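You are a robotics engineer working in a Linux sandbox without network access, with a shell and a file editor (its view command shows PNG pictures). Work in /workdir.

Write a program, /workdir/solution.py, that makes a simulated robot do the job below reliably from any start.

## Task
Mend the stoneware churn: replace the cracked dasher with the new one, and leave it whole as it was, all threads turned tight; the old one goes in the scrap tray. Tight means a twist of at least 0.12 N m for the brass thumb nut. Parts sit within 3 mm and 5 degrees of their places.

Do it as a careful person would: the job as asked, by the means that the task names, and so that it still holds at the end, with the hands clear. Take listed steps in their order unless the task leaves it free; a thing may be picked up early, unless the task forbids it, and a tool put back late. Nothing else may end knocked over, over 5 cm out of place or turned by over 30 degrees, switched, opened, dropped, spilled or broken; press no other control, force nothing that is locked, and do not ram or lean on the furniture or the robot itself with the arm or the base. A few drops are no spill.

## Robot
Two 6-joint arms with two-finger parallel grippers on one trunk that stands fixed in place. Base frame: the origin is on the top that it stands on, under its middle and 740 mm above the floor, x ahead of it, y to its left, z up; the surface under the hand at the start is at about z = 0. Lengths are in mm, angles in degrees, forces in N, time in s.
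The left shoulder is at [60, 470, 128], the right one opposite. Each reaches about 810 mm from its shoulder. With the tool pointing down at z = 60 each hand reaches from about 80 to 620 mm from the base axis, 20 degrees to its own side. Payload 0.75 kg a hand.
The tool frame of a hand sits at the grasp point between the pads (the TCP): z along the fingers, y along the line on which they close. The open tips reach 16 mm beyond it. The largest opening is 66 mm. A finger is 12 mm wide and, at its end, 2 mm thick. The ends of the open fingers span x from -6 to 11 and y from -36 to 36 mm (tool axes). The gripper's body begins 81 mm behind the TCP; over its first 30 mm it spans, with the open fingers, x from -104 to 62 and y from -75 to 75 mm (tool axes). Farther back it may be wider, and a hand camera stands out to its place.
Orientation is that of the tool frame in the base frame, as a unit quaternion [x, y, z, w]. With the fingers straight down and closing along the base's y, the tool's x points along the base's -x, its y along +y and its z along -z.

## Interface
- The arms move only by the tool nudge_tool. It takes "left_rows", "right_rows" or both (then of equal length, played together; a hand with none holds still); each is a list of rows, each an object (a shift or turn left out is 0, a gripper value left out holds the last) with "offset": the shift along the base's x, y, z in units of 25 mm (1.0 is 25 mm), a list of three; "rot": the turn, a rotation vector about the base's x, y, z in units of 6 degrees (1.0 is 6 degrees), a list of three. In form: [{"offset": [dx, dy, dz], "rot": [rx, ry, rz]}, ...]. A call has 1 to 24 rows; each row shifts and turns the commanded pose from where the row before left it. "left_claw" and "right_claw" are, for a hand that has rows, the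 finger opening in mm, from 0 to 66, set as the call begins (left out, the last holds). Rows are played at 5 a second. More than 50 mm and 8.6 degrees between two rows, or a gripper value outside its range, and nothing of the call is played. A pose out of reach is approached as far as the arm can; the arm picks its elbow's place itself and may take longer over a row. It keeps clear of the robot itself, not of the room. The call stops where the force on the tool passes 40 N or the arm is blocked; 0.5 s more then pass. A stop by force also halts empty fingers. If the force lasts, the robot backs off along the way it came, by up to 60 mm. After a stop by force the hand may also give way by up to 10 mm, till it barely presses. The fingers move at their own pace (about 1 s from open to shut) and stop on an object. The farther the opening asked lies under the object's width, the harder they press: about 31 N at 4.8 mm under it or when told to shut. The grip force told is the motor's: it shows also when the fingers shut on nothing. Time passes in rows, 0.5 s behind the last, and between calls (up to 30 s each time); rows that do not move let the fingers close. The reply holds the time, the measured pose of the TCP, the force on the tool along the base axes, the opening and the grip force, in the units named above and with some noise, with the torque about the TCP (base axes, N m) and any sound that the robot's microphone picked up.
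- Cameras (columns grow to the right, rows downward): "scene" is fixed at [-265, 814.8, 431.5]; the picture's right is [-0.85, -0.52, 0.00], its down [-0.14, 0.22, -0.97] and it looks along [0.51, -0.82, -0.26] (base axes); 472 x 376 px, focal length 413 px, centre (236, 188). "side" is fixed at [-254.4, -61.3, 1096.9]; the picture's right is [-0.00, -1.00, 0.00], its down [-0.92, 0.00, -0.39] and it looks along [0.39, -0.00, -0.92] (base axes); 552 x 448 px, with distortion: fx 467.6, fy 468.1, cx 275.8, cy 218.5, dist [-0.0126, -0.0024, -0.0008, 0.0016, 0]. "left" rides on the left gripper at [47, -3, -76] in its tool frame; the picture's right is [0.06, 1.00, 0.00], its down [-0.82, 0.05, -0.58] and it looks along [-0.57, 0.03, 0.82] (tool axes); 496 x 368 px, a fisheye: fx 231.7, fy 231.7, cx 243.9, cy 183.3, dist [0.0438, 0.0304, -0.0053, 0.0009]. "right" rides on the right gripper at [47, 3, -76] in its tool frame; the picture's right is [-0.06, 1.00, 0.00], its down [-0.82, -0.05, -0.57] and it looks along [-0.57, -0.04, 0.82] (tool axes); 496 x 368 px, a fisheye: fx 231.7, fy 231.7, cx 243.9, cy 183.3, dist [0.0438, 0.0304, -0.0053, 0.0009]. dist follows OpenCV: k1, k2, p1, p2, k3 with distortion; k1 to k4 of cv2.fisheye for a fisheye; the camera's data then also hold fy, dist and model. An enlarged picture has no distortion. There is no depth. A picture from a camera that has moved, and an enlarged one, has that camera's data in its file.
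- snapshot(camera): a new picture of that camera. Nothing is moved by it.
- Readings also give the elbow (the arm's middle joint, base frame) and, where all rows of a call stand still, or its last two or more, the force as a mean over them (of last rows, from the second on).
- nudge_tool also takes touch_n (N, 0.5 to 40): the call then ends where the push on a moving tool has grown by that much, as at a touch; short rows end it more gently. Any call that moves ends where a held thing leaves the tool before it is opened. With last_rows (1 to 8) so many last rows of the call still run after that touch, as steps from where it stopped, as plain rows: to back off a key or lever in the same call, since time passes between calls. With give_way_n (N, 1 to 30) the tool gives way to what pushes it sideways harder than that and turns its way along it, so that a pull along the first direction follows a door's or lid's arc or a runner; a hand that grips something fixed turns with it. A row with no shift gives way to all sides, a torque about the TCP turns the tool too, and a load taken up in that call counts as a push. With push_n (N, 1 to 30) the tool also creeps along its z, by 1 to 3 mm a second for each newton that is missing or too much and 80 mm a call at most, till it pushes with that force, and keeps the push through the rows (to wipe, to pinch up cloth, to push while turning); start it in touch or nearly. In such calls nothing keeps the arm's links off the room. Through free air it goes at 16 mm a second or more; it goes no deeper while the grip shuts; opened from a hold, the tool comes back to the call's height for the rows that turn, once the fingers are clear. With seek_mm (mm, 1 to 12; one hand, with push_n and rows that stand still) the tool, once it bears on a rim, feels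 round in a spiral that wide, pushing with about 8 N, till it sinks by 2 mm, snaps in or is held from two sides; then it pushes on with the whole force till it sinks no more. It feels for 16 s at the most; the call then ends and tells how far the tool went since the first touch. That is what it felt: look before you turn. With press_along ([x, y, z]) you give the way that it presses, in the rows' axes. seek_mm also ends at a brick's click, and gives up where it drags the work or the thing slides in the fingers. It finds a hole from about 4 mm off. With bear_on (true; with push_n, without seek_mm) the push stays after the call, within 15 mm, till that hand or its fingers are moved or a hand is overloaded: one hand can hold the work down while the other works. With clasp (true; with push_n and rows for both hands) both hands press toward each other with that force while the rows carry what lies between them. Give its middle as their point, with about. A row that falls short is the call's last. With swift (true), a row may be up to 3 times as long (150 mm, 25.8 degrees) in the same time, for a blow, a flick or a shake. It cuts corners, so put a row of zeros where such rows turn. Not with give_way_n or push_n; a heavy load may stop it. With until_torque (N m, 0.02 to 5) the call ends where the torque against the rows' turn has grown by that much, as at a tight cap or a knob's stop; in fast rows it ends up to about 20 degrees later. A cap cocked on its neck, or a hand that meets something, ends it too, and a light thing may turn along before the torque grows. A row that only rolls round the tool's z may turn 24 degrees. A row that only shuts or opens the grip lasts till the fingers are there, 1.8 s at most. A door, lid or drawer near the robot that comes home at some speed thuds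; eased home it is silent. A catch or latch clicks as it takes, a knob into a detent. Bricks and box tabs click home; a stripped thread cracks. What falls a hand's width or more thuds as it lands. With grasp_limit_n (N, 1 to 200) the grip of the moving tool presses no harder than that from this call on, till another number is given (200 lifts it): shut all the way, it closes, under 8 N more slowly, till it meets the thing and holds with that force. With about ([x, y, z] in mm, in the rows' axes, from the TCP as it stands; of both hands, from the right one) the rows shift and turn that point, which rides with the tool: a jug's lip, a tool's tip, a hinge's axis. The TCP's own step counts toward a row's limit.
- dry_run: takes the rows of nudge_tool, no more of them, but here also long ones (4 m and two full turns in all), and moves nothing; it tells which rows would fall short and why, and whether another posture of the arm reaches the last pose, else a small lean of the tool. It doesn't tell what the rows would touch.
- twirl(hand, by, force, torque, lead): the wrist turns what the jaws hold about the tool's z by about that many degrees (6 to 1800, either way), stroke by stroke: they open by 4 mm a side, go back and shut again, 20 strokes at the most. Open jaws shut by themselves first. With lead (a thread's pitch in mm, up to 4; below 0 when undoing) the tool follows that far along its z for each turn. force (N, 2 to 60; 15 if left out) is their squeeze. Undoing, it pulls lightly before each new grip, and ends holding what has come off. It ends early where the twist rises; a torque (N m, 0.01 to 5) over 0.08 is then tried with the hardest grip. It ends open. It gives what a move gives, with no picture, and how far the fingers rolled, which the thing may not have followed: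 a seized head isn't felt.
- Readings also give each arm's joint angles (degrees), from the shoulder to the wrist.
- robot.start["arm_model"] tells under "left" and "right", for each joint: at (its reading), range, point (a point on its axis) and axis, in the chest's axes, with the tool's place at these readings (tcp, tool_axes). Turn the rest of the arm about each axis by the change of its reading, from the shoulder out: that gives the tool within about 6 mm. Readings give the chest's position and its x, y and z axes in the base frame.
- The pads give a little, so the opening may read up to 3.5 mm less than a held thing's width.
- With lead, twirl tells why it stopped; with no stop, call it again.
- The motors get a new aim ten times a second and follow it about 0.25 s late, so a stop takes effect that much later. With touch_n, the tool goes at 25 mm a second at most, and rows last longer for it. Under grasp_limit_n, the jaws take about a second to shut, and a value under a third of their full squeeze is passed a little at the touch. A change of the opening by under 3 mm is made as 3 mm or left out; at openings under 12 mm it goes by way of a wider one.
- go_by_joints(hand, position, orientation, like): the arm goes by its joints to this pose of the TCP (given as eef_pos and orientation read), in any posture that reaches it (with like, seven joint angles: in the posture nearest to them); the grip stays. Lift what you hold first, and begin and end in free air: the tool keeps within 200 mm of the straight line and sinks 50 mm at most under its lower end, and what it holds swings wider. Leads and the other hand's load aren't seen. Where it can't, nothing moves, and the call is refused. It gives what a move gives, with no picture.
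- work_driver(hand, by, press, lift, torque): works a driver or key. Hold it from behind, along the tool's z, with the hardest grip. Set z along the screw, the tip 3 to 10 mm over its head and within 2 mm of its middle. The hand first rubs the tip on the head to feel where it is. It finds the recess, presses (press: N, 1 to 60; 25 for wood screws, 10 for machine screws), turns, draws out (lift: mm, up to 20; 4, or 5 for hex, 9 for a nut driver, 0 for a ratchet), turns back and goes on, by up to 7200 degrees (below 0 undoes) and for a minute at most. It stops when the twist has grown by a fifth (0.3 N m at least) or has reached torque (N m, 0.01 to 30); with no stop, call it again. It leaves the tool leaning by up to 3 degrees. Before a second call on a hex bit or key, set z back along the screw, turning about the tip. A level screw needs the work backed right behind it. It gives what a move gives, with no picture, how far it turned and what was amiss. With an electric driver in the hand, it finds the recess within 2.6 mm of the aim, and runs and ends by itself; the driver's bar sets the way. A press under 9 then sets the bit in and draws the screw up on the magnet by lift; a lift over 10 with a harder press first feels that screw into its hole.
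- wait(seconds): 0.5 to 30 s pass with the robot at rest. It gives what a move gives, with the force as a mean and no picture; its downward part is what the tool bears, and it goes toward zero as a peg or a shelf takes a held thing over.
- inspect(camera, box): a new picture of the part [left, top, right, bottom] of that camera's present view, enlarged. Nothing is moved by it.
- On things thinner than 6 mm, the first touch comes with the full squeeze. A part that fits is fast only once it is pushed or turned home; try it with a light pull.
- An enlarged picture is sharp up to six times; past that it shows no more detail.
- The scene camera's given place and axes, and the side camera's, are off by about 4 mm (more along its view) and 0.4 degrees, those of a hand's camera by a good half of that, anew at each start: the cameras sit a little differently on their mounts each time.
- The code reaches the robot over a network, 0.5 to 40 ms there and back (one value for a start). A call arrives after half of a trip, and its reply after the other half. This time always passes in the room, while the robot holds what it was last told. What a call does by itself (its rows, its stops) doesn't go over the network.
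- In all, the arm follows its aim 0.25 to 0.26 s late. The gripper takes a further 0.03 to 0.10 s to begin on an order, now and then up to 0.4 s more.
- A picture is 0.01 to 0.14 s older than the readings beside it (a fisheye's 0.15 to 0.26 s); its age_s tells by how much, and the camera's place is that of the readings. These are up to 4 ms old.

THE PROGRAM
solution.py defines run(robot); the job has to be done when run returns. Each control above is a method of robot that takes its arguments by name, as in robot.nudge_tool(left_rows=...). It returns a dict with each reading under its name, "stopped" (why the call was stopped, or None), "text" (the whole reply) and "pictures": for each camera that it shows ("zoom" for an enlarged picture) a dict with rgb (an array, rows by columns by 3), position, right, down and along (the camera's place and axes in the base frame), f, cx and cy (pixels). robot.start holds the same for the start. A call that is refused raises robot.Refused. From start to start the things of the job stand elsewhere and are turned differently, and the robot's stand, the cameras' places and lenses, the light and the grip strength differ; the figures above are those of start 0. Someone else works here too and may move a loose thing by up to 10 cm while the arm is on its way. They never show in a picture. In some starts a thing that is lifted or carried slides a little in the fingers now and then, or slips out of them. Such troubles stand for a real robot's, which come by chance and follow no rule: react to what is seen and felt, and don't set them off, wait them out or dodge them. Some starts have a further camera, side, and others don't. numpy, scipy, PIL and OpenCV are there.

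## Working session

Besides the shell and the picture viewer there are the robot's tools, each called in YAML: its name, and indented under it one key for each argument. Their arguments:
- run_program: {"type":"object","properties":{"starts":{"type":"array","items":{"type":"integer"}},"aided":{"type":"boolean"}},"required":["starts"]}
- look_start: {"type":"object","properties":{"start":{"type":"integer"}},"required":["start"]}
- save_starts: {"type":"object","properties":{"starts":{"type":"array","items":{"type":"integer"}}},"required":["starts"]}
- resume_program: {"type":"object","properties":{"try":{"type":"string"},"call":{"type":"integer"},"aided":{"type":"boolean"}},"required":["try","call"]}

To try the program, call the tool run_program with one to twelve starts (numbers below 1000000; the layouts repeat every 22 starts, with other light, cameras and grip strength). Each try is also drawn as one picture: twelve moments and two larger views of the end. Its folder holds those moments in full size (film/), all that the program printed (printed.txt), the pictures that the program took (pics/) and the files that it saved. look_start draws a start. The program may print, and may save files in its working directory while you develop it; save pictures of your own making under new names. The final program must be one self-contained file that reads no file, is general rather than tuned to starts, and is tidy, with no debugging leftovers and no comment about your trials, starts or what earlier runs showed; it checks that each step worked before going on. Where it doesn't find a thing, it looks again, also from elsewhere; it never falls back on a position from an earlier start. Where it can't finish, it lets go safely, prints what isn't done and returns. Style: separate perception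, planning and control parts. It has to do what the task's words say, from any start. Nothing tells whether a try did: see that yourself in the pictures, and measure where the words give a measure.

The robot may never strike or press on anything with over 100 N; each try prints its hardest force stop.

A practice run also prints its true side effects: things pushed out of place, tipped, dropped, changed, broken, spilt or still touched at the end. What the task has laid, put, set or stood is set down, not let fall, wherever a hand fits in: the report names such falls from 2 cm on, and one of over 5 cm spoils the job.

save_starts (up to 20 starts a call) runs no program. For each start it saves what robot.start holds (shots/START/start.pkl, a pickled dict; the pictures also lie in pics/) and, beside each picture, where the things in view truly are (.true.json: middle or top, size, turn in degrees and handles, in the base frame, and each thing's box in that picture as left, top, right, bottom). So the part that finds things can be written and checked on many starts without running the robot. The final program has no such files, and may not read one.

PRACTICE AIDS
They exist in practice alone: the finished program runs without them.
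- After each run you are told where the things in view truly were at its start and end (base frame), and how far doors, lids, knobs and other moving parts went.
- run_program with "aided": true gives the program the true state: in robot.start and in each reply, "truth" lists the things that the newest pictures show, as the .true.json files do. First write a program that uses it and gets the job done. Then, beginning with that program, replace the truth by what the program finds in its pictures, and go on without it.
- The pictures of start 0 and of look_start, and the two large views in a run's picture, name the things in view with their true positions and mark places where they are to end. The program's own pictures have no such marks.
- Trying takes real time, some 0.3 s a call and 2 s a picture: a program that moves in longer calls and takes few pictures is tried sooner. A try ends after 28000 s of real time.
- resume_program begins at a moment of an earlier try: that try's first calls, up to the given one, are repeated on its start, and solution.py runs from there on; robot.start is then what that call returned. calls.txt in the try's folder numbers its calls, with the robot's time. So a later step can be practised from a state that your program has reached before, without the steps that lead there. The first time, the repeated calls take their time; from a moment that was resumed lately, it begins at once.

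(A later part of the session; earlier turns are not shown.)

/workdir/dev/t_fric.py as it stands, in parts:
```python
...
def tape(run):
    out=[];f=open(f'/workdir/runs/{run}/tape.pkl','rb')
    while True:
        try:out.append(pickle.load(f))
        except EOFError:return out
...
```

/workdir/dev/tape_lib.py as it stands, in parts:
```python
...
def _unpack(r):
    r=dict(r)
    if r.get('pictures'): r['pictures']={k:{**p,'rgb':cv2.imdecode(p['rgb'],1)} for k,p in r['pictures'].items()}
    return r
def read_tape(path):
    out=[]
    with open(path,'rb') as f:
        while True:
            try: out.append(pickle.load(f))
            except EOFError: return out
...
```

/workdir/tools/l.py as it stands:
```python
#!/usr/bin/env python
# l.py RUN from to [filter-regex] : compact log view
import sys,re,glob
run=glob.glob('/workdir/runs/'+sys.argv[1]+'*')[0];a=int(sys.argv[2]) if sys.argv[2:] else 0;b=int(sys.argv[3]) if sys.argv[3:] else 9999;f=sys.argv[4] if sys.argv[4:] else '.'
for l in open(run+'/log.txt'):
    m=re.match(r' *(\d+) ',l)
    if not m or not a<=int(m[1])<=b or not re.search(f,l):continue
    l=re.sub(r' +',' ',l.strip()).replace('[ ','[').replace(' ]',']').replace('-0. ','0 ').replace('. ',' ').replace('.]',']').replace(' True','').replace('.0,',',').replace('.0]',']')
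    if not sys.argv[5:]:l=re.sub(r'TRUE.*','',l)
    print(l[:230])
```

```bash
cd /workdir/dev; python ../tools/l.py 020_start4 160 330 '' | grep -v 'observe\| regard\|< regard' | cut -c1-150
```

```text
160  r s22.0 <[183.2 -11.1 181.1]|-105 t0.7> [-1 0 -7] gap 87.3 [0 -0.1] lag 0.0 push -2
161  r s22.0 <[183.2 -12.1 205.7]|-105 t0.7> [0 2 -6] gap 62.7 [0.1 0.9] lag 0.0 push -3
162  r s22.0 <[183.7 -11.1 228.1]|-105 t0.8> [-4 -14 -8] gap 40.3 [-0.4 -0.1] lag 0.0 push -2
163  r s22.0 <[183.5 -11.6 249.7]|-105 t0.7> [-5 -15 -9] gap 18.7 [-0.3 0.5] lag 0.0 push 0
164  r pause <[183.6 -11.6 250.4]|-105 t0.6> F [-4 -15 -9] Tz -0.02 op 19.5
165 # measure old dasher m 0.75 s 0.72 <[183.7 -12.1 169]|-126 t0.2> d [-1.2 0 0.1 0.2 0.2 -6.2] off <[1 0.5 81.3]|21 t0.3> 
165 > set_down right old dasher <[289.2 -297.3 4]|121 t0.0> tray
166  r travel <[291.6 -296.8 212.6]|-143 t0.0> F [7 5 3] Tz 0.00 op 19.5
167 # find tray m 1.00 s 0.66 <[289.7 -293.1 0]|120 t0.0> d [3.3 -2.6 0 0 0 -1] 
168  r travel <[291.1 -292.8 133.5]|-143 t0.5> F [0 -1 5] Tz 0.02 op 19.5
169 # measure old dasher m 0.93 s 0.70 <[290.7 -293.5 52]|-164 t0.3> d [-0.1 0.1 -0.2 0.1 0 -0.1] off <[0.9 0.4 81.5]|21 t0.3> 
170  r s25.0 <[289.5 -291.7 107.5]|-144 t0.3> [0 0 4] gap 22.1 [0.8 -1.1] lag 0.0 push -1
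171  r s13.2 <[290.6 -292.4 93.3]|-144 t0.8> [0 0 4] gap 7.8 [-0.4 -0.4] lag 0.0 push -2
172  r s3.0 <[290.2 -292.8 87.6]|-143 t0.8> [0 1 4] gap 7.1 [0.1 0] lag 0.0 push -2
173  r s3.0 <[290.7 -292.7 86]|-144 t0.7> [-3 -1 13] gap 5.5 [-0.4 -0.1] lag 1.4 push 8
173 > let_go right old dasher
174  r relax <[290.9 -292.7 86.1]|-144 t0.7> F [-1 0 6] Tz 0.03 op 19.5
175  r let_go <[290 -293.6 141.1]|-143 t1.1> F [0 1 -7] Tz -0.05 op 41.5
176 < attempt
176 > attempt step new dasher
176 > bring new dasher churn
176 > take_hold right new dasher <[6.4 -253 86]|-76 t0.0>
177  r travel <[5.7 -251.4 155.9]|-76 t0.5> F [-2 9 0] Tz -0.05 op 41.5
179  r s25.0 <[5.3 -253.7 129.1]|-76 t1.3> [1 -1 5] gap 43.1 [0.9 1] lag 0.0 push -1
180  r s25.0 <[6.7 -253.8 102.3]|-76 t1.2> [0 -1 5] gap 16.3 [-0.5 1.1] lag 0.0 push -0
181  r pause <[6.8 -254 101.8]|-76 t1.3> F [-1 0 5] Tz 0.00 op 41.5
183  r s9.4 <[6.5 -253.4 92]|-76 t0.9> [0 -1 6] gap 6.0 [-0.4 0.6] lag 0.0 push 0
184  r s5.0 <[6.1 -252.8 86.3]|-76 t0.9> [1 0 5] gap 0.3 [-0.1 -0.1] lag 0.0 push -1
185  r relax <[6.4 -253 85.7]|-76 t0.7> F [-1 0 0] Tz 0.01 op 19.8
185 > lift right new dasher
186  r s4.0 <[7.1 -253.9 86.6]|-76 t1.2> [0 1 -7] gap 44.1 [-0.8 0.9] lag 3.1 push -2
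187  r s4.0 <[6.1 -253.2 89.4]|-76 t1.1> [-1 1 -8] gap 41.3 [0.2 0.2] lag 4.3 push -1
188  r s4.0 <[6.7 -253.3 93.6]|-76 t1.1> [1 3 -8] gap 37.1 [-0.3 0.3] lag 0.0 push -1
189  r s22.0 <[5.8 -253.3 114.3]|-76 t0.9> [-1 2 -7] gap 36.4 [0.5 0.3] lag 0.0 push -2
190  r s21.8 <[6.4 -251.5 137]|-76 t1.1> [-1 3 -7] gap 13.7 [0 -1.5] lag 0.0 push -2
191  r pause <[6.2 -250.8 138.1]|-76 t1.0> F [-1 2 -7] Tz 0.02 op 19.8
192 # measure new dasher False m 0.40 s 0.71 <[6.9 -252.8 52.5]|75 t0.4> d [0 0 0 0 0 0] off <[0.8 0.4 85.7]|-152 t0.7> 
192 # measure new dasher m 0.95 s 0.72 <[7.1 -252.7 52.5]|169 t0.4> d [0.2 -0.2 0.1 -0.1 -0.1 93.8] off <[0.7 0.1 85.6]|114 t0.8> 
192 > fit_on right new dasher
193  r travel <[185.4 -10.5 259.9]|-110 t1.2> F [-4 -17 -11] Tz 0.04 op 19.8
195 # measure stud False m 0.00 s 0.00 <[183.1 -13.4 142]|-120 t0.1> d [0 0 0 0 0 0] off <[0 0 142]|0 t0.0>
195 # measure stud False m 0.00 s 0.00 <[183.1 -13.4 142]|-120 t0.1> d [0 0 0 0 0 0] off <[0 0 142]|0 t0.0>
195 ! fit_on Trouble("the stud doesn't show in its place")
195 ! bring Trouble("the stud doesn't show in its place")
195 > recover new dasher
195 > withdraw right
195 > locate new dasher
196 # measure new dasher m 0.97 s 0.72 <[184.8 -13.1 174.3]|136 t0.6> d [0 0.1 0 0 0 0.1] off <[0.8 0.1 85.6]|114 t0.7> 
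196 > bring new dasher churn
196 > fit_on right new dasher
197  r travel <[184.8 -9.8 259]|-110 t1.2> F [3 13 5] Tz -0.04 op 19.8
199 # measure stud False m 0.29 s 0.17 <[183.2 -13.4 142]|-120 t0.1> d [0 0 0 0 0 0] off <[0 0 142]|0 t0.0>
199 # measure stud False m 0.29 s 0.17 <[183.2 -13.4 142]|-120 t0.1> d [0 0 0 0 0 0] off <[0 0 142]|0 t0.0>
199 ! fit_on Trouble("the stud doesn't show in its place")
199 ! bring Trouble("the stud doesn't show in its place")
199 > recover new dasher
199 > withdraw right
199 > locate new dasher
200 # measure new dasher m 0.97 s 0.72 <[184.1 -12.4 173.4]|135 t0.5> d [0 0 0 0 0 0] off <[0.8 0.1 85.6]|114 t0.7> 
200 > bring new dasher churn
200 > fit_on right new dasher
201  r travel <[184.4 -10.5 259.8]|-110 t0.6> F [4 21 9] Tz -0.05 op 19.8
203 # measure stud False m 0.26 s 0.28 <[183.1 -13.3 142]|-120 t0.1> d [0 0 0 0 0 0] off <[0 0 142]|0 t0.0>
203 # measure stud False m 0.52 s 0.40 <[183.1 -13.3 142]|-120 t0.1> d [0 0 0 0 0 0] off <[0 0 142]|0 t0.0>
203 ! fit_on Trouble("the stud doesn't show in its place")
203 ! bring Trouble("the stud doesn't show in its place")
203 > recover new dasher
203 > withdraw right
203 > locate new dasher
204 # measure new dasher m 0.97 s 0.72 <[183.6 -12 174.2]|135 t0.2> d [0 0 0 0 0 0] off <[0.8 0.1 85.6]|114 t0.7> 
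204 > bring new dasher churn
204 > fit_on right new dasher
205  r travel <[184.5 -11.5 260.9]|-110 t0.7> F [3 11 1] Tz 0.02 op 19.8
207 # measure stud False m 0.29 s 0.17 <[183.1 -13.5 142]|-120 t0.1> d [0 0 0 0 0 0] off <[0 0 142]|0 t0.0>
207 # measure stud False m 0.57 s 0.17 <[183.1 -13.5 142]|-120 t0.1> d [0 0 0 0 0 0] off <[0 0 142]|0 t0.0>
207 ! fit_on Trouble("the stud doesn't show in its place")
207 ! bring Trouble("the stud doesn't show in its place")
207 > recover new dasher
207 > withdraw right
207 > locate new dasher
208 # measure new dasher m 0.97 s 0.72 <[183.9 -13.3 175.3]|135 t0.2> d [0 0 0 0 0 0] off <[0.8 0.2 85.6]|114 t0.7> 
208 > bring new dasher churn
208 > fit_on right new dasher
209  r travel <[183.7 -11.3 261.5]|-110 t0.5> F [3 9 1] Tz 0.01 op 19.8
211 # measure stud False m 0.57 s 0.17 <[183 -13.4 142]|-120 t0.1> d [0 0 0 0 0 0] off <[0 0 142]|0 t0.0>
211 # measure stud False m 0.52 s 0.31 <[183 -13.4 142]|-120 t0.1> d [0 0 0 0 0 0] off <[0 0 142]|0 t0.0>
211 ! fit_on Trouble("the stud doesn't show in its place")
211 ! bring Trouble("the stud doesn't show in its place")
211 > recover new dasher
211 > withdraw right
211 > locate new dasher
212 # measure new dasher m 0.97 s 0.72 <[183 -12.9 175.8]|135 t0.1> d [0 0 0 0 0 -0] off <[0.8 0.1 85.6]|114 t0.7> 
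212 > bring new dasher churn
212 > fit_on right new dasher
213  r travel <[183.6 -11.6 261.8]|-110 t0.6> F [3 14 4] Tz -0.02 op 19.8
215 # measure stud False m 0.29 s 0.17 <[183 -13.4 142]|-120 t0.1> d [0 0 0 0 0 0] off <[0 0 142]|0 t0.0>
215 # measure stud m 0.62 s 0.20 <[182.8 -14.1 140.9]|-120 t0.5> d [0.7 0.1 -1.1 -0.1 -0.6 0] off <[0.7 0.1 140.9]|0 t0.6>
216  r travel <[183.2 -12 247.6]|-110 t0.8> F [6 19 7] Tz -0.02 op 19.8
217 # measure new dasher m 0.98 s 0.72 <[182.3 -13.9 162]|135 t0.2> d [0 0 0 0 0 0] off <[0.8 0.1 85.6]|114 t0.7> 
218  r s4.5 <[183.7 -11.7 237.4]|-110 t1.3> [5 19 6] gap -5.2 [-0.1 0.3] lag 0.0 push 0
219  r s3.0 <[184.3 -11.5 230]|-110 t1.2> [6 18 6] gap 8.4 [-1 -0.1] lag 0.0 push -0
220  r s3.0 <[183.6 -10.7 223.9]|-110 t1.3> [5 16 5] gap 2.3 [-0.3 -0.7] lag 0.0 push -1
221  r s2.0 <[183.2 -10.1 217.9]|-111 t1.3> [6 18 5] gap -3.7 [0.4 -1.3] lag 0.0 push -1
222  r s16.0 <[183.6 -11.6 200.1]|-111 t1.3> [4 18 6] gap 78.5 [-0.3 0.3] lag 0.0 push -0
223  r s16.0 <[183.7 -11.8 181.2]|-110 t1.3> [5 19 4] gap 59.6 [-0.4 0.4] lag 0.0 push -2
224  r s16.0 <[183.7 -12.2 162.3]|-110 t1.1> [5 18 2] gap 40.7 [-0.6 0.5] lag 0.0 push -3
225  r s16.0 <[183.7 -12 148.2]|-110 t0.6> [5 13 2] gap 26.6 [-0.6 -0.4] lag 1.9 push -3
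226  r s15.9 <[183.5 -12 132.6]|-111 t0.0> [2 5 4] gap 11.0 [-0.2 -1.3] lag 0.0 push -2
227  r s6.6 <[183.4 -12.4 124.3]|-111 t0.2> [1 6 6] gap 2.7 [-0.3 -1.2] lag 0.0 push -0
228  r s2.2 <[183.4 -12.3 122.9]|-110 t0.1> [2 4 5] gap 1.3 [0 -1.2] lag 0.8 push -1
229  r s3.0 <[184 -12.4 115.3]|-110 t0.2> [1 6 14] gap 3.7 [-0.6 -0.7] lag 0.0 push 7
230  r s3.0 <[184.2 -11.9 115.2]|-110 t0.2> [1 7 17] gap 3.6 [-1.2 -1.6] lag 2.9 push 10
230 > let_go right new dasher
231  r relax <[184.1 -12.2 115.3]|-110 t0.3> F [2 8 5] Tz -0.03 op 19.8
232  r let_go <[182.8 -11.8 170.9]|-110 t0.1> F [2 3 -5] Tz 0.04 op 41.8
234 # measure new dasher m 0.96 s 0.94 <[182.8 -13.6 30.1]|136 t0.1> d [-0.1 -0.3 0.1 0.1 0 1] off <[0.6 0.4 30.1]|-104 t0.1> 
234 < attempt
234 > attempt step lid
234 > bring lid churn
234 > take_hold right lid <[421.3 -469.8 36.5]|180 t0.0>
236  r travel <[421.9 -468.6 106.2]|-180 t0.2> F [1 1 5] Tz 0.03 op 63.8
238  r s25.0 <[421.1 -471 82.2]|-180 t0.5> [1 0 5] gap 45.8 [0.2 1.2] lag 0.0 push -1
239  r s25.0 <[421.1 -469.4 55.9]|180 t0.2> [2 0 5] gap 19.5 [0.2 -0.4] lag 0.0 push -1
240  r pause <[421 -469.1 54.8]|180 t0.2> F [1 1 5] Tz 0.01 op 63.8
242  r s11.0 <[422 -470.3 45]|180 t0.3> [1 -1 5] gap 8.6 [-0.6 0.6] lag 1.2 push -1
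243  r s5.1 <[421.3 -470 38.1]|180 t0.5> [1 0 5] gap 1.7 [0.1 0.2] lag 0.0 push -0
244  r s2.0 <[421.6 -470 34.3]|180 t0.1> [-1 0 4] gap -2.2 [-0.2 0.2] lag 0.0 push -2
245  r relax <[421.9 -469.5 34.4]|180 t0.2> F [-4 0 0] Tz -0.01 op 44.0
245 > lift right lid
246  r s4.0 <[421.4 -469.1 36]|180 t0.2> [-1 1 -6] gap 43.3 [0.5 -0.4] lag 2.3 push -3
247  r s4.0 <[420.7 -469.6 36.5]|180 t0.5> [1 1 -9] gap 42.9 [1.2 0.1] lag 5.9 push -0
248  r s4.0 <[420.6 -470.6 41.4]|180 t0.6> [0 0 -9] gap 38.0 [1.2 1.1] lag 0.0 push -0
249  r s22.0 <[423.5 -469.5 62.1]|180 t0.1> [1 0 -8] gap 37.3 [-1.6 -0] lag 0.0 push -1
250  r s22.0 <[421.5 -469.4 83.6]|180 t0.4> [1 0 -8] gap 15.7 [0.4 -0.1] lag 0.0 push -0
251  r pause <[421.8 -469.4 84.2]|180 t0.4> F [1 0 -10] Tz 0.00 op 44.0
252 # measure lid m 1.00 s 0.68 <[418.9 -469.2 50.1]|165 t0.8> d [0.1 -0.4 0.2 -0.1 -0.2 0] off <[2.7 0.1 34.2]|14 t0.4> 
252 > fit_on right lid
254  r travel <[183 -11.2 206.2]|-105 t0.3> F [-4 -15 -8] Tz -0.01 op 44.0
255 # find churn False m 0.00 s 0.00 <[183 -12.5 0]|-120 t0.1> d [0 0 0 0 0 0] 
255 ! fit_on Trouble("the churn doesn't show where it was")
255 ! bring Trouble("the churn doesn't show where it was")
255 > recover lid
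255 > withdraw right
255 > locate churn
255 > search churn (<[183 -12.5 0]|-120 t0.1>)
256  r travel <[171 -53.3 307.7]|-105 t1.0> F [0 1 -7] Tz -0.03 op 44.0
257 # find churn False m 0.00 s 0.00 <[183 -12.5 0]|-120 t0.1> d [0 0 0 0 0 0] 
258  r travel <[-1.1 -42.1 307.5]|-83 t2.0> F [7 19 9] Tz -0.31 op 44.0
259 # find churn m 0.83 s 0.56 <[183.7 -13.7 -0]|-39 t0.1> d [0.6 1.2 0 0 -0.1 81] 
259 < search (sight,sight)
259 > locate lid
260 # measure lid m 0.98 s 0.68 <[-0.2 -43.7 273.2]|-97 t1.8> d [-0.1 0.1 -0.1 0.2 0.2 -0] off <[2.6 0 34.3]|14 t0.3> 
260 > bring lid churn
260 > fit_on right lid
261  r travel <[113.3 -167.5 209.8]|-25 t0.5> F [1 10 2] Tz -0.03 op 44.0
263 # measure new dasher m 0.97 s 0.83 <[184.4 -14.4 30.1]|-44 t0.1> d [0.1 0.1 0 0 0 98.8] off <[0.6 0.3 30.1]|-5 t0.1> 
264  r travel <[182.3 -14.4 195.9]|-25 t1.0> F [-2 -2 -1] Tz -0.03 op 44.0
265 # measure lid m 0.93 s 0.68 <[184.3 -16 161.7]|-39 t1.1> d [0.1 0 0 -0.1 -0.1 -0] off <[2.6 0.1 34.3]|14 t0.3> 
266  r s4.2 <[181.7 -13.2 190.7]|-24 t0.9> [2 2 3] gap -0.6 [0.6 0.2] lag 0.0 push -2
267  r s3.0 <[183.7 -13.2 185.7]|-24 t1.0> [0 2 2] gap 15.4 [-1.3 0.2] lag 0.0 push -3
268  r s3.0 <[182.3 -13.1 180.4]|-25 t1.2> [4 14 3] gap 10.1 [0.3 0.2] lag 0.0 push -2
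269  r s3.0 <[181.6 -13 175.7]|-24 t1.1> [5 16 3] gap 5.4 [0.8 0.1] lag 0.0 push -3
270  r s3.0 <[182.2 -12.6 172.7]|-24 t0.9> [4 15 1] gap 2.4 [0.2 -0.4] lag 0.0 push -4
271  r s2.0 <[182.6 -13.1 168.4]|-24 t0.7> [4 16 1] gap -1.9 [-0.3 0.1] lag 0.0 push -4
272  r s16.0 <[181.8 -13.7 162.8]|-24 t1.0> [4 12 8] gap 22.6 [0.4 -0.1] lag 10.5 push 3
273  r s13.5 <[182.1 -14.1 162.2]|-24 t2.4> [2 6 16] gap 21.9 [-0.3 -0.7] lag 23.3 push 11
274  r wiggle <[181.6 -13.8 155]|-24 t2.1> F [0 2 2] Tz 0.05 op 44.0
275  r s8.9 <[181.1 -14.2 148.5]|-24 t1.0> [-1 -4 -1] gap 8.2 [0.8 0.3] lag 2.3 push -6
276  r s5.0 <[180.9 -14.3 141.5]|-24 t0.9> [1 5 5] gap 1.2 [1 0.4] lag 0.0 push -0
277  r s3.0 <[181.1 -14.1 141]|-25 t0.8> [-2 -7 6] gap 10.8 [0.6 0.4] lag 2.5 push 1
278  r s3.0 <[181.6 -12.7 134.5]|-25 t0.7> [-1 -2 10] gap 4.3 [0.2 -1] lag 0.0 push 4
279  r s3.0 <[181.7 -12.5 134.1]|-25 t0.8> [1 8 18] gap 3.8 [0.1 -1.2] lag 2.6 push 12
279 > let_go right lid
280  r relax <[181.7 -12.5 134.2]|-25 t0.8> F [-2 -7 -3] Tz -0.02 op 44.0
281  r let_go <[181.6 -12.2 190.7]|-25 t0.6> F [0 1 -6] Tz -0.02 op 64.0
283 # measure lid m 0.98 s 0.90 <[183.8 -13.5 100.1]|-39 t0.1> d [0 0 0.1 -0.2 0 0] off <[0.5 0.4 100.1]|-0 t0.2> 
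283 < attempt
283 > attempt turn_crank_home crank
283 > turn_crank_home
283 > bring crank churn
283 > take_hold right crank <[137.8 -192.7 20]|14 t0.0>
284  r travel <[140.1 -194.8 90.4]|14 t0.1> F [0 0 5] Tz -0.07 op 50.0
286  r s25.0 <[136.8 -194.2 63.5]|14 t0.8> [1 0 6] gap 43.6 [1 1.4] lag 0.0 push 0
287  r s25.0 <[137.5 -193.7 37.4]|14 t0.5> [1 0 5] gap 17.5 [0.2 0.9] lag 0.0 push -0
288  r pause <[137.4 -193.9 36.9]|14 t0.5> F [0 0 4] Tz -0.04 op 50.0
290  r s10.2 <[136.5 -193.3 25.9]|14 t1.0> [1 0 5] gap 6.0 [1.2 0.6] lag 0.0 push -1
291  r s5.0 <[137.9 -193.5 19.9]|14 t0.5> [1 -1 5] gap -0.1 [-0.1 0.8] lag 0.0 push -1
292  r relax <[137.6 -193.7 19.6]|14 t0.4> F [-1 -1 0] Tz -0.01 op 33.5
292 > lift right crank
293  r s4.0 <[136.7 -196 20.2]|14 t0.6> [0 1 -8] gap 44.4 [0.9 2.4] lag 3.4 push -2
294  r s4.0 <[137.1 -193.9 23.6]|14 t0.5> [0 2 -7] gap 41.0 [0.5 0.3] lag 4.0 push -2
295  r s4.0 <[138.6 -194.2 26.4]|14 t0.4> [0 1 -8] gap 38.2 [-1 0.6] lag 5.2 push -1
296  r s22.0 <[136.8 -193.2 47.3]|14 t1.0> [0 1 -7] gap 37.3 [0.8 -0.5] lag 0.0 push -2
297  r s22.0 <[137.1 -193.5 69.3]|14 t0.8> [0 2 -7] gap 15.3 [0.5 -0.1] lag 0.0 push -2
298  r pause <[137.1 -193.5 70.6]|14 t0.8> F [1 2 -8] Tz 0.03 op 33.5
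299 # measure crank m 0.86 s 0.86 <[139.2 -193 51.2]|-166 t0.5> d [0 0.9 0.3 0.1 0 -0.6] off <[2.4 0.1 19.4]|-179 t0.4> 
299 > fit_on right crank
300  r travel <[182.9 -11.5 235.5]|-42 t0.4> F [-4 -15 -8] Tz 0.05 op 33.5
302 # measure new dasher m 0.86 s 0.78 <[183.8 -13.7 30.1]|-50 t0.3> d [-0.1 -0.4 0.1 0.2 -0.1 -6.6] off <[0.4 -0.1 30.1]|-12 t0.2> 
303  r travel <[183.2 -10.8 183.7]|-49 t0.4> F [5 16 2] Tz 0.01 op 33.5
304 # measure crank m 0.86 s 0.86 <[184.9 -12.8 164.3]|130 t0.5> d [-0.2 0 -0.1 0.2 0.2 0] off <[2.5 0.1 19.4]|-179 t0.7> 
305  r s5.0 <[181.3 -11.5 179.9]|-49 t0.1> [4 14 3] gap 15.5 [0.5 -0.2] lag 1.2 push -3
306  r s5.0 <[181.9 -12.4 173.3]|-49 t0.3> [5 16 3] gap 8.9 [-0.2 0.7] lag 0.0 push -3
307  r s5.0 <[181.7 -12.1 169.8]|-49 t0.2> [4 14 2] gap 5.3 [0 0.3] lag 1.5 push -3
308  r s4.8 <[181.3 -12.5 164.1]|-49 t0.2> [4 14 3] gap -0.4 [0.4 0.7] lag 0.0 push -2
309  r s0.0 <[181.5 -11.4 163]|-49 t0.4> [5 14 2] gap 14.6 [0.2 -0.5] lag 0.0 push -4
310  r s0.0 <[181.5 -11.9 162.5]|-49 t0.4> [4 14 0] gap 14.1 [0.2 -0] lag 0.0 push -5
311  r s3.0 <[182.3 -12.1 160.4]|-49 t0.9> [4 15 4] gap 10.0 [-0.8 0.1] lag 0.9 push -1
312  r s3.0 <[182 -11.8 160.4]|-49 t1.3> [3 8 3] gap 10.0 [-0.4 -0.4] lag 3.9 push -2
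313  r s3.0 <[181.1 -11.6 157.1]|-49 t1.3> [3 10 3] gap 6.7 [0.5 -0.6] lag 0.0 push -3
314  r s3.0 <[181.4 -11.8 155.7]|-49 t1.3> [3 8 3] gap 5.3 [0.2 -0.4] lag 1.6 push -2
315  r s3.0 <[181.3 -12.1 153]|-49 t1.3> [2 9 4] gap 2.6 [0.3 -0.1] lag 0.0 push -1
316  r s2.1 <[181.5 -11.4 152.1]|-49 t1.5> [2 6 3] gap 1.6 [0 -0.8] lag 1.1 push -2
317  r s2.0 <[181.3 -12.3 148.3]|-49 t1.4> [3 10 6] gap -2.1 [0.3 0.1] lag 0.0 push 0
318  r s3.0 <[181.5 -12 148.4]|-49 t1.6> [2 11 10] gap 3.9 [0 -0.3] lag 3.1 push 4
318 > let_go right crank
319  r relax <[181.5 -12 148.5]|-49 t1.6> F [-1 0 -1] Tz -0.02 op 33.5
320  r let_go <[180.7 -15.2 204.5]|-49 t1.2> F [0 1 -6] Tz -0.05 op 49.5
321 # find churn False m 0.67 s 0.91 <[183.5 -13 0.1]|-38 t0.1> d [-0.2 0.2 0.1 -0.1 -0.1 0.5] 
321 ! fit_on Trouble("the churn doesn't show where it was")
321 ! bring Trouble("the churn doesn't show where it was")
321 ! turn_crank_home Trouble("the churn doesn't show where it was")
321 > recover crank
321 > withdraw right
322  r relax <[180.9 -14.8 205.1]|-49 t1.4> F [2 7 4] Tz -0.04 op 49.5
323  r s25.0 <[181 -16.1 231.2]|-49 t1.8> [-4 -14 -7] gap 43.8 [-0.3 0.7] lag 0.0 push -3
324  r s25.0 <[180.3 -15.3 255.3]|-49 t1.8> [-5 -15 -8] gap 19.8 [0.1 -0.6] lag 0.0 push -1
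325  r s11.9 <[180.4 -16 266]|-49 t1.4> [-3 -15 -9] gap 9.1 [-0.1 -0.1] lag 0.0 push 0
325 > locate churn
325 > search churn (<[183.6 -13.3 -0]|-38 t0.1>)
326  r travel <[173.1 -55.2 307.9]|-105 t1.2> F [3 17 8] Tz -0.01 op 65.5
327 # find churn m 0.81 s 1.00 <[183.6 -12.1 0.1]|-36 t0.1> d [-0.5 0.7 0 -0.1 0 1.7] 
327 < search (sight)
327 > locate crank
327 > find_on_churn crank <[183.3 -12.3 129.1]|132 t0.1>
328  r travel <[183.9 -13.4 213.8]|-105 t0.3> F [2 1 4] Tz 0.02 op 49.5
330 # measure crank m 1.00 s 0.67 <[183.2 -12.8 130.4]|131 t6.1> d [-0.4 0.4 1.3 0.8 6 -1.6] off <[0.3 -0.4 130.3]|167 t6.0> 
330 < find_on_churn
330 > turn_crank_home
330 > bring crank churn
330 > take_hold right crank <[180.7 -9.5 150.3]|-49 t0.0>
```

```bash
cd /workdir/dev; python ../tools/l.py 020_start4 331 375 '' | grep -v ' regard\|< regard' | cut -c1-150 | head -50;  python ../tools/l.py 020_start2 100 150 '' 1| grep -v ' regard\|< regard' | cut -c1-200 | head -70
```

```text
331  r travel <[181 -6.5 204.7]|-49 t0.6> F [-1 -6 0] Tz 0.00 op 49.5
332 # observe churn m 0.83 s 0.87 <[183.4 -12.6 0.1]|-36 t0.1> d [0 -0.2 0 0 0 -0.1] 
333 # measure crank m 0.92 s 1.00 <[183 -12.9 130.4]|131 t6.6> d [0.1 0.1 0 0.1 0.4 0.1] off <[0.2 -0.5 130.4]|167 t6.5> 
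334  r s25.0 <[179.9 -9.1 174.6]|-49 t0.8> [2 6 6] gap 24.3 [0.5 -0.3] lag 0.0 push 0
335  r s14.6 <[180 -10 159.8]|-49 t0.7> [1 5 4] gap 9.5 [0.4 0.5] lag 0.0 push -2
336  r s5.7 <[180 -9.9 152.8]|-49 t0.7> [2 5 4] gap 2.5 [0.5 0.4] lag 0.0 push -1
337  r s2.0 <[179.9 -9.8 149.6]|-49 t0.7> [2 4 4] gap -0.7 [0.6 0.4] lag 0.0 push -2
338  r relax <[180.5 -9.9 149.3]|-49 t0.6> F [1 -2 -1] Tz 0.01 op 33.5
339  r roll <[186.9 -14.2 150.4]|138 t1.5> F [1 -9 0] Tz 0.09 op 33.5
340  r roll <[186.8 -14.1 150.4]|143 t1.5> F [2 -11 0] Tz 0.01 op 33.5
340 > let_go right crank
341  r relax <[186.6 -14.4 150.5]|143 t1.5> F [-1 1 -1] Tz -0.01 op 33.5
342  r let_go <[187.2 -13.2 209.4]|143 t1.6> F [-3 -14 -6] Tz 0.01 op 49.5
343 # observe churn m 0.85 s 0.88 <[183.3 -12.9 0.1]|-36 t0.1> d [0.1 -0.3 0 0 0 0.1] 
344 # measure crank m 0.92 s 1.00 <[183 -12.4 130.5]|-36 t6.3> d [0 -0.3 0 -1.8 -0.1 -0] off <[-0.3 0.2 130.4]|-0 t6.4> 
344 < attempt
344 > attempt tighten_nut nut
344 > tighten_nut
344 > bring nut churn
344 > take_hold right nut <[420.2 -209.7 19]|176 t0.0>
345  r travel <[417.9 -211.1 88.8]|176 t0.1> F [-9 -6 1] Tz 0.01 op 39.5
346 # observe nut m 0.83 s 1.00 <[419.9 -209.5 0]|6 t0.0> d [0.3 0.2 0 0 0 0] 
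347  r s25.0 <[419.4 -210.1 59.8]|176 t0.2> [1 1 3] gap 40.7 [1 0.5] lag 0.0 push -2
348  r s24.4 <[420.9 -209.5 35.9]|176 t0.5> [1 2 4] gap 16.9 [-0.5 -0] lag 0.0 push -2
349  r pause <[420.5 -209.4 35]|176 t0.5> F [2 0 5] Tz -0.03 op 39.5
350 # observe nut m 0.87 s 1.00 <[420 -209.3 0]|6 t0.0> d [0.1 0.2 0 0 0 -0] 
351  r s9.5 <[421.3 -209.1 26.5]|176 t0.6> [1 2 4] gap 7.5 [-0.8 -0.2] lag 1.1 push -2
352  r s5.0 <[420.3 -209.9 21.1]|176 t0.6> [1 1 4] gap 2.1 [0.2 0.6] lag 0.0 push -2
353  r s2.0 <[420.4 -209.8 17.7]|176 t0.5> [-1 -1 4] gap -1.3 [0.1 0.5] lag 0.0 push -1
354  r relax <[420.4 -209.8 17.7]|176 t0.4> F [2 2 0] Tz -0.01 op 25.8
354 > lift right nut
355  r s4.0 <[419 -210.9 18.3]|176 t0.2> [0 0 -6] gap 44.4 [1.4 1.1] lag 3.4 push -3
356  r s4.0 <[420 -210.5 21.5]|176 t0.3> [4 3 -6] gap 41.2 [0.4 0.7] lag 4.2 push -3
357  r s4.0 <[421 -209.3 24.3]|176 t0.4> [0 1 -7] gap 38.4 [-0.6 -0.5] lag 5.4 push -2
358  r s22.0 <[419.8 -210.7 45]|176 t0.4> [2 0 -7] gap 37.6 [0.6 0.8] lag 0.0 push -2
359  r s22.0 <[420.4 -210 67.9]|176 t0.4> [1 0 -8] gap 14.8 [0.1 0.1] lag 0.0 push -1
360  r pause <[420.6 -209.8 68.4]|176 t0.4> F [2 1 -7] Tz 0.01 op 25.8
361 # measure nut m 0.92 s 0.72 <[420.3 -209.6 50.9]|6 t0.0> d [0.1 -0.4 0.2 0.1 0 0] off <[0.4 0.1 17.5]|170 t0.4> 
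361 > fit_on right nut
362  r travel <[180.1 -16.2 191.5]|-121 t0.5> F [-3 -14 -6] Tz 0.00 op 25.8
363 # observe churn m 0.78 s 0.74 <[183.5 -13.4 0.1]|-36 t0.2> d [0.1 0 0 0 0 0.1] 
364 # measure stud False m 0.00 s 0.00 <[183.9 -13.4 141]|-36 t0.7> d [0 0 0 0 0 0] off <[0.7 0.1 140.9]|0 t0.6>
364 # measure stud False m 0.00 s 0.00 <[183.9 -13.4 141]|-36 t0.7> d [0 0 0 0 0 0] off <[0.7 0.1 140.9]|0 t0.6>
364 ! fit_on Trouble("the stud doesn't show in its place")
364 ! bring Trouble("the stud doesn't show in its place")
364 ! tighten_nut Trouble("the stud doesn't show in its place")
364 > recover nut
364 > withdraw right
364 > locate nut
365 # measure nut m 0.88 s 0.72 <[179.6 -16.5 174.2]|69 t0.2> d [-0.2 0.1 0.3 0.1 0.2 -0] off <[0.6 0.1 17.2]|170 t0.7> 
100  l s2.4 <[183.3 64.7 150]|162 t0.7> [0 -2 5] gap -0.1 [-0.5 0.2] lag 0.0 push -0
101  l relax <[183.1 64.8 149.7]|162 t0.6> F [-1 3 1] Tz -0.02 op 33.4
101 > lift left crank
102  l s4.0 <[182.9 65.7 150.8]|162 t0.9> [-3 6 -2] gap 23.7 [0.1 -0.9] lag 2.8 push -6
103  l s4.0 <[183 65.4 154.6]|161 t1.1> [-3 7 -6] gap 19.9 [0.1 -0.6] lag 0.0 push -3
104  l s4.0 <[183.2 64.7 159]|162 t1.1> [-3 6 -6] gap 15.5 [-0.1 0.1] lag 0.0 push -3
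105  l s21.3 <[183.5 64.9 177.1]|161 t1.6> [0 1 -7] gap 17.3 [-0.4 -0.1] lag 3.1 push -2
106  l pause <[183.7 64.7 177.6]|161 t1.6> F [1 -2 1] Tz -0.01 op 0.0 stopped in row 1 (left hand): the held thing left the tool; the commanded pose is now the measured one
106 ! lift Trouble("the fingers don't hold the crank")
106 ! bring Trouble("the fingers don't hold the crank")
106 > recover crank
106 > withdraw left
107  l relax <[183.5 64.7 177.8]|161 t1.6> F [2 -2 -3] Tz 0.00 op 16.1
108  l s25.0 <[184.4 62.5 206.4]|161 t1.2> [-1 4 -6] gap 41.3 [-0.8 1.4] lag 0.0 push -3
109  l s24.8 <[184.3 63.1 237.3]|161 t0.6> [-3 11 -6] gap 10.4 [-0.7 0] lag 0.0 push -2
110  l s6.2 <[183.1 62.6 246.8]|161 t0.6> [-5 13 -8] gap 0.9 [0.5 0.3] lag 0.0 push -1
110 > locate crank
110 > find_on_churn crank <[179.5 66.7 158.1]|-18 t6.8>
112  l travel <[178.2 66.1 213.8]|106 t0.3> F [5 -14 6] Tz 0.00 op 49.9
113 # observe churn m 0.68 s 0.89 <[178.5 66.5 -0]|-19 t0.1> d [-0.1 -0.2 0 0 0 0.3] TRUE(112) [187, 67] z[0, 153] yaw -17.0 tilt 0
114 # measure crank False m 0.18 s 0.70 <[178.6 66.6 129]|-18 t0.1> d [0 0 0 0 0 0] off <[0 0 129]|1 t0.0> TRUE(112) [216, 61] z[118, 191] yaw -14.0 tilt 25
114 # measure crank False m 0.28 s 0.53 <[178.6 66.6 129]|-18 t0.1> d [0 0 0 0 0 0] off <[0 0 129]|1 t0.0> TRUE(112) [216, 61] z[118, 191] yaw -14.0 tilt 25
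115 # measure crank False m 0.12 s 0.73 <[178.6 66.6 135]|-18 t0.1> d [0 0 0 0 0 0] off <[0 0 135]|1 t0.0> TRUE(112) [216, 61] z[118, 191] yaw -14.0 tilt 25
115 # measure crank False m 0.32 s 0.62 <[178.6 66.6 135]|-18 t0.1> d [0 0 0 0 0 0] off <[0 0 135]|1 t0.0> TRUE(112) [216, 61] z[118, 191] yaw -14.0 tilt 25
116 # measure crank False m 0.22 s 0.72 <[178.6 66.6 141]|-18 t0.1> d [0 0 0 0 0 0] off <[0 0 141]|1 t0.0> TRUE(112) [216, 61] z[118, 191] yaw -14.0 tilt 25
116 # measure crank False m 0.30 s 0.66 <[178.6 66.6 141]|-18 t0.1> d [0 0 0 0 0 0] off <[0 0 141]|1 t0.0> TRUE(112) [216, 61] z[118, 191] yaw -14.0 tilt 25
116 < find_on_churn False
116 > search crank (<[179.5 66.7 158.1]|-18 t6.8>)
117  l travel <[170.9 94.6 310]|107 t0.4> F [0 1 -6] Tz -0.04 op 66.0
118 # find crank False m 0.00 s 0.52 TRUE(117) [216, 61] z[118, 191] yaw -14.0 tilt 25
119  l travel <[253.7 130.6 308.6]|120 t0.3> F [6 -12 8] Tz 0.01 op 66.0
120 # find crank False m 0.43 s 1.00 TRUE(119) [216, 61] z[118, 191] yaw -14.0 tilt 25
121  l travel <[82.1 80.8 310.8]|93 t0.2> F [0 -4 -1] Tz 0.02 op 66.0
122 # find crank False m 0.35 s 1.00 TRUE(121) [216, 61] z[118, 191] yaw -14.0 tilt 25
122 ! search Trouble("the crank isn't to be seen")
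122 > look_round
123  l travel <[229.1 105.7 329.5]|115 t0.1> F [-8 12 -11] Tz -0.01 op 66.0
125  l travel <[3.1 257.4 330.6]|75 t10.2> F [-2 -9 6] Tz 0.00 op 66.0
127  l travel <[184.6 293.4 329]|125 t10.4> F [-3 2 -4] Tz 0.03 op 66.0
129  l travel <[329.4 445.7 329]|175 t0.3> F [-4 -2 -5] Tz 0.01 op 66.0
131  l travel <[329.9 447.3 329.3]|175 t0.3> F [-2 0 -4] Tz -0.07 op 66.0
132  r travel <[227.8 -106 321.8]|-115 t0.5> F [-3 -8 -6] Tz 0.03 op 66.0
134  r travel <[3.9 -259.2 327.6]|-75 t10.3> F [0 7 6] Tz 0.04 op 66.0
136  r travel <[184.3 -294.4 331]|-125 t9.4> F [-5 -6 -8] Tz 0.00 op 66.0
138  r travel <[331.1 -445.8 324.6]|-175 t0.2> F [-6 0 -4] Tz 0.02 op 66.0
139 < look_round (sight,sight,sight,sight)
139 > search crank (<[205 565 0]|90 t0.0>,<[205 590 0]|-90 t0.0>,<[655 -110 0]|-150 t0.0>)
140  r travel <[329.9 -447.8 325.7]|-175 t0.5> F [3 0 -3] Tz 0.06 op 66.0
141  l travel <[243.3 591.3 309.2]|-147 t9.9> F [7 5 6] Tz 0.08 op 66.0
142 # find crank False m 0.00 s 0.58 TRUE(141) [216, 61] z[118, 191] yaw -14.0 tilt 25
143  l travel <[179.7 653.5 309.2]|-124 t9.9> F [3 4 2] Tz 0.03 op 66.0
144 # find crank False m 0.00 s 0.61 TRUE(143) [216, 61] z[118, 191] yaw -14.0 tilt 25
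145  l travel <[272.9 508.8 311]|-170 t9.1> F [-7 -1 -5] Tz 0.02 op 66.0
146 # find crank False m 0.00 s 0.58 TRUE(145) [216, 61] z[118, 191] yaw -14.0 tilt 25
147  l travel <[234 612.2 309.2]|-140 t7.8> F [5 4 3] Tz 0.02 op 66.0
148 # find crank False m 0.00 s 0.65 TRUE(147) [216, 61] z[118, 191] yaw -14.0 tilt 25
149  l travel <[159.6 665.7 309.3]|-117 t7.9> F [4 6 4] Tz 0.05 op 66.0
150 # find crank False m 0.00 s 0.00 TRUE(149) [216, 61] z[118, 191] yaw -14.0 tilt 25
```

```bash
cd /workdir/dev; ls ../runs/020_start2/pics | sed -n 60,100p | tr '\n' ' '; python - <<'E'
from tape_lib import *
from tape_lib import _unpack
t=read_tape('/workdir/runs/020_start2/tape.pkl')
ims=[]
for n in (113,114,118,120,122):
    r=_unpack(t[n][2]);p=list(r['pictures'].values())[0]['rgb'];ims.append(cv2.resize(p,(620,460),interpolation=cv2.INTER_CUBIC))
ims.append(ims[0]*0)
cv2.imwrite('/workdir/view/a.png',np.vstack([np.hstack(ims[:2]),np.hstack(ims[2:4])])[:,:,::-1])
for n in range(101,108):print(n,t[n][2]['t'],t[n][2]['left_opening'],t[n][2]['left_grip_force'],t[n][2]['text'][:400] if n==106 else '')
E
```

```text
106_zoom.png 115_left.json 115_left.png 118_left.json 118_left.png 119_zoom.json 119_zoom.png 137_left.json 137_left.png 138_zoom.json 138_zoom.png 139_zoom.json 139_zoom.png 140_zoom.json 140_zoom.png 142_left.json 142_left.png 145_left.json 145_left.png 147_left.json 147_left.png 149_left.json 149_left.png 151_left.json 151_left.png 154_left.json 154_left.png 156_left.json 156_left.png 159_right.json 159_right.png 162_right.json 162_right.png 164_right.json 164_right.png 166_right.json 166_right.png 169_left.json 169_left.png 172_left.json 172_left.png 101 183.0 33.4 33.0 
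102 183.7 33.4 33.2 
103 184.5 33.4 32.2 
104 185.2 33.4 33.3 
105 185.9 34.6 0.0 
106 186.9 0.0 25.4 t: 186.9
left_eef_pos: [185.4, 61.4, 182.1]
left_orientation: [0.142, 0.989, -0.017, -0.026]
left_force: [0.9, -2.3, 1.0]
left_mean force: [-0.43, 0.89, -6.28]
left_wrist_torque: [-0.05, 0.04, -0.01]
left_opening: 0.0
left_grip_force: 25.4
left_joint angles: [71.3, 13.3, 0.0, 81.4, 3.7, 84.9, 54.5]
left_elbow: [100.9, 350.1, 406.1]
right_eef_pos: [338.7, -454.4, 322.9]
right_orientation: [-0.009, 
107 187.8 16.1 0.0 
```

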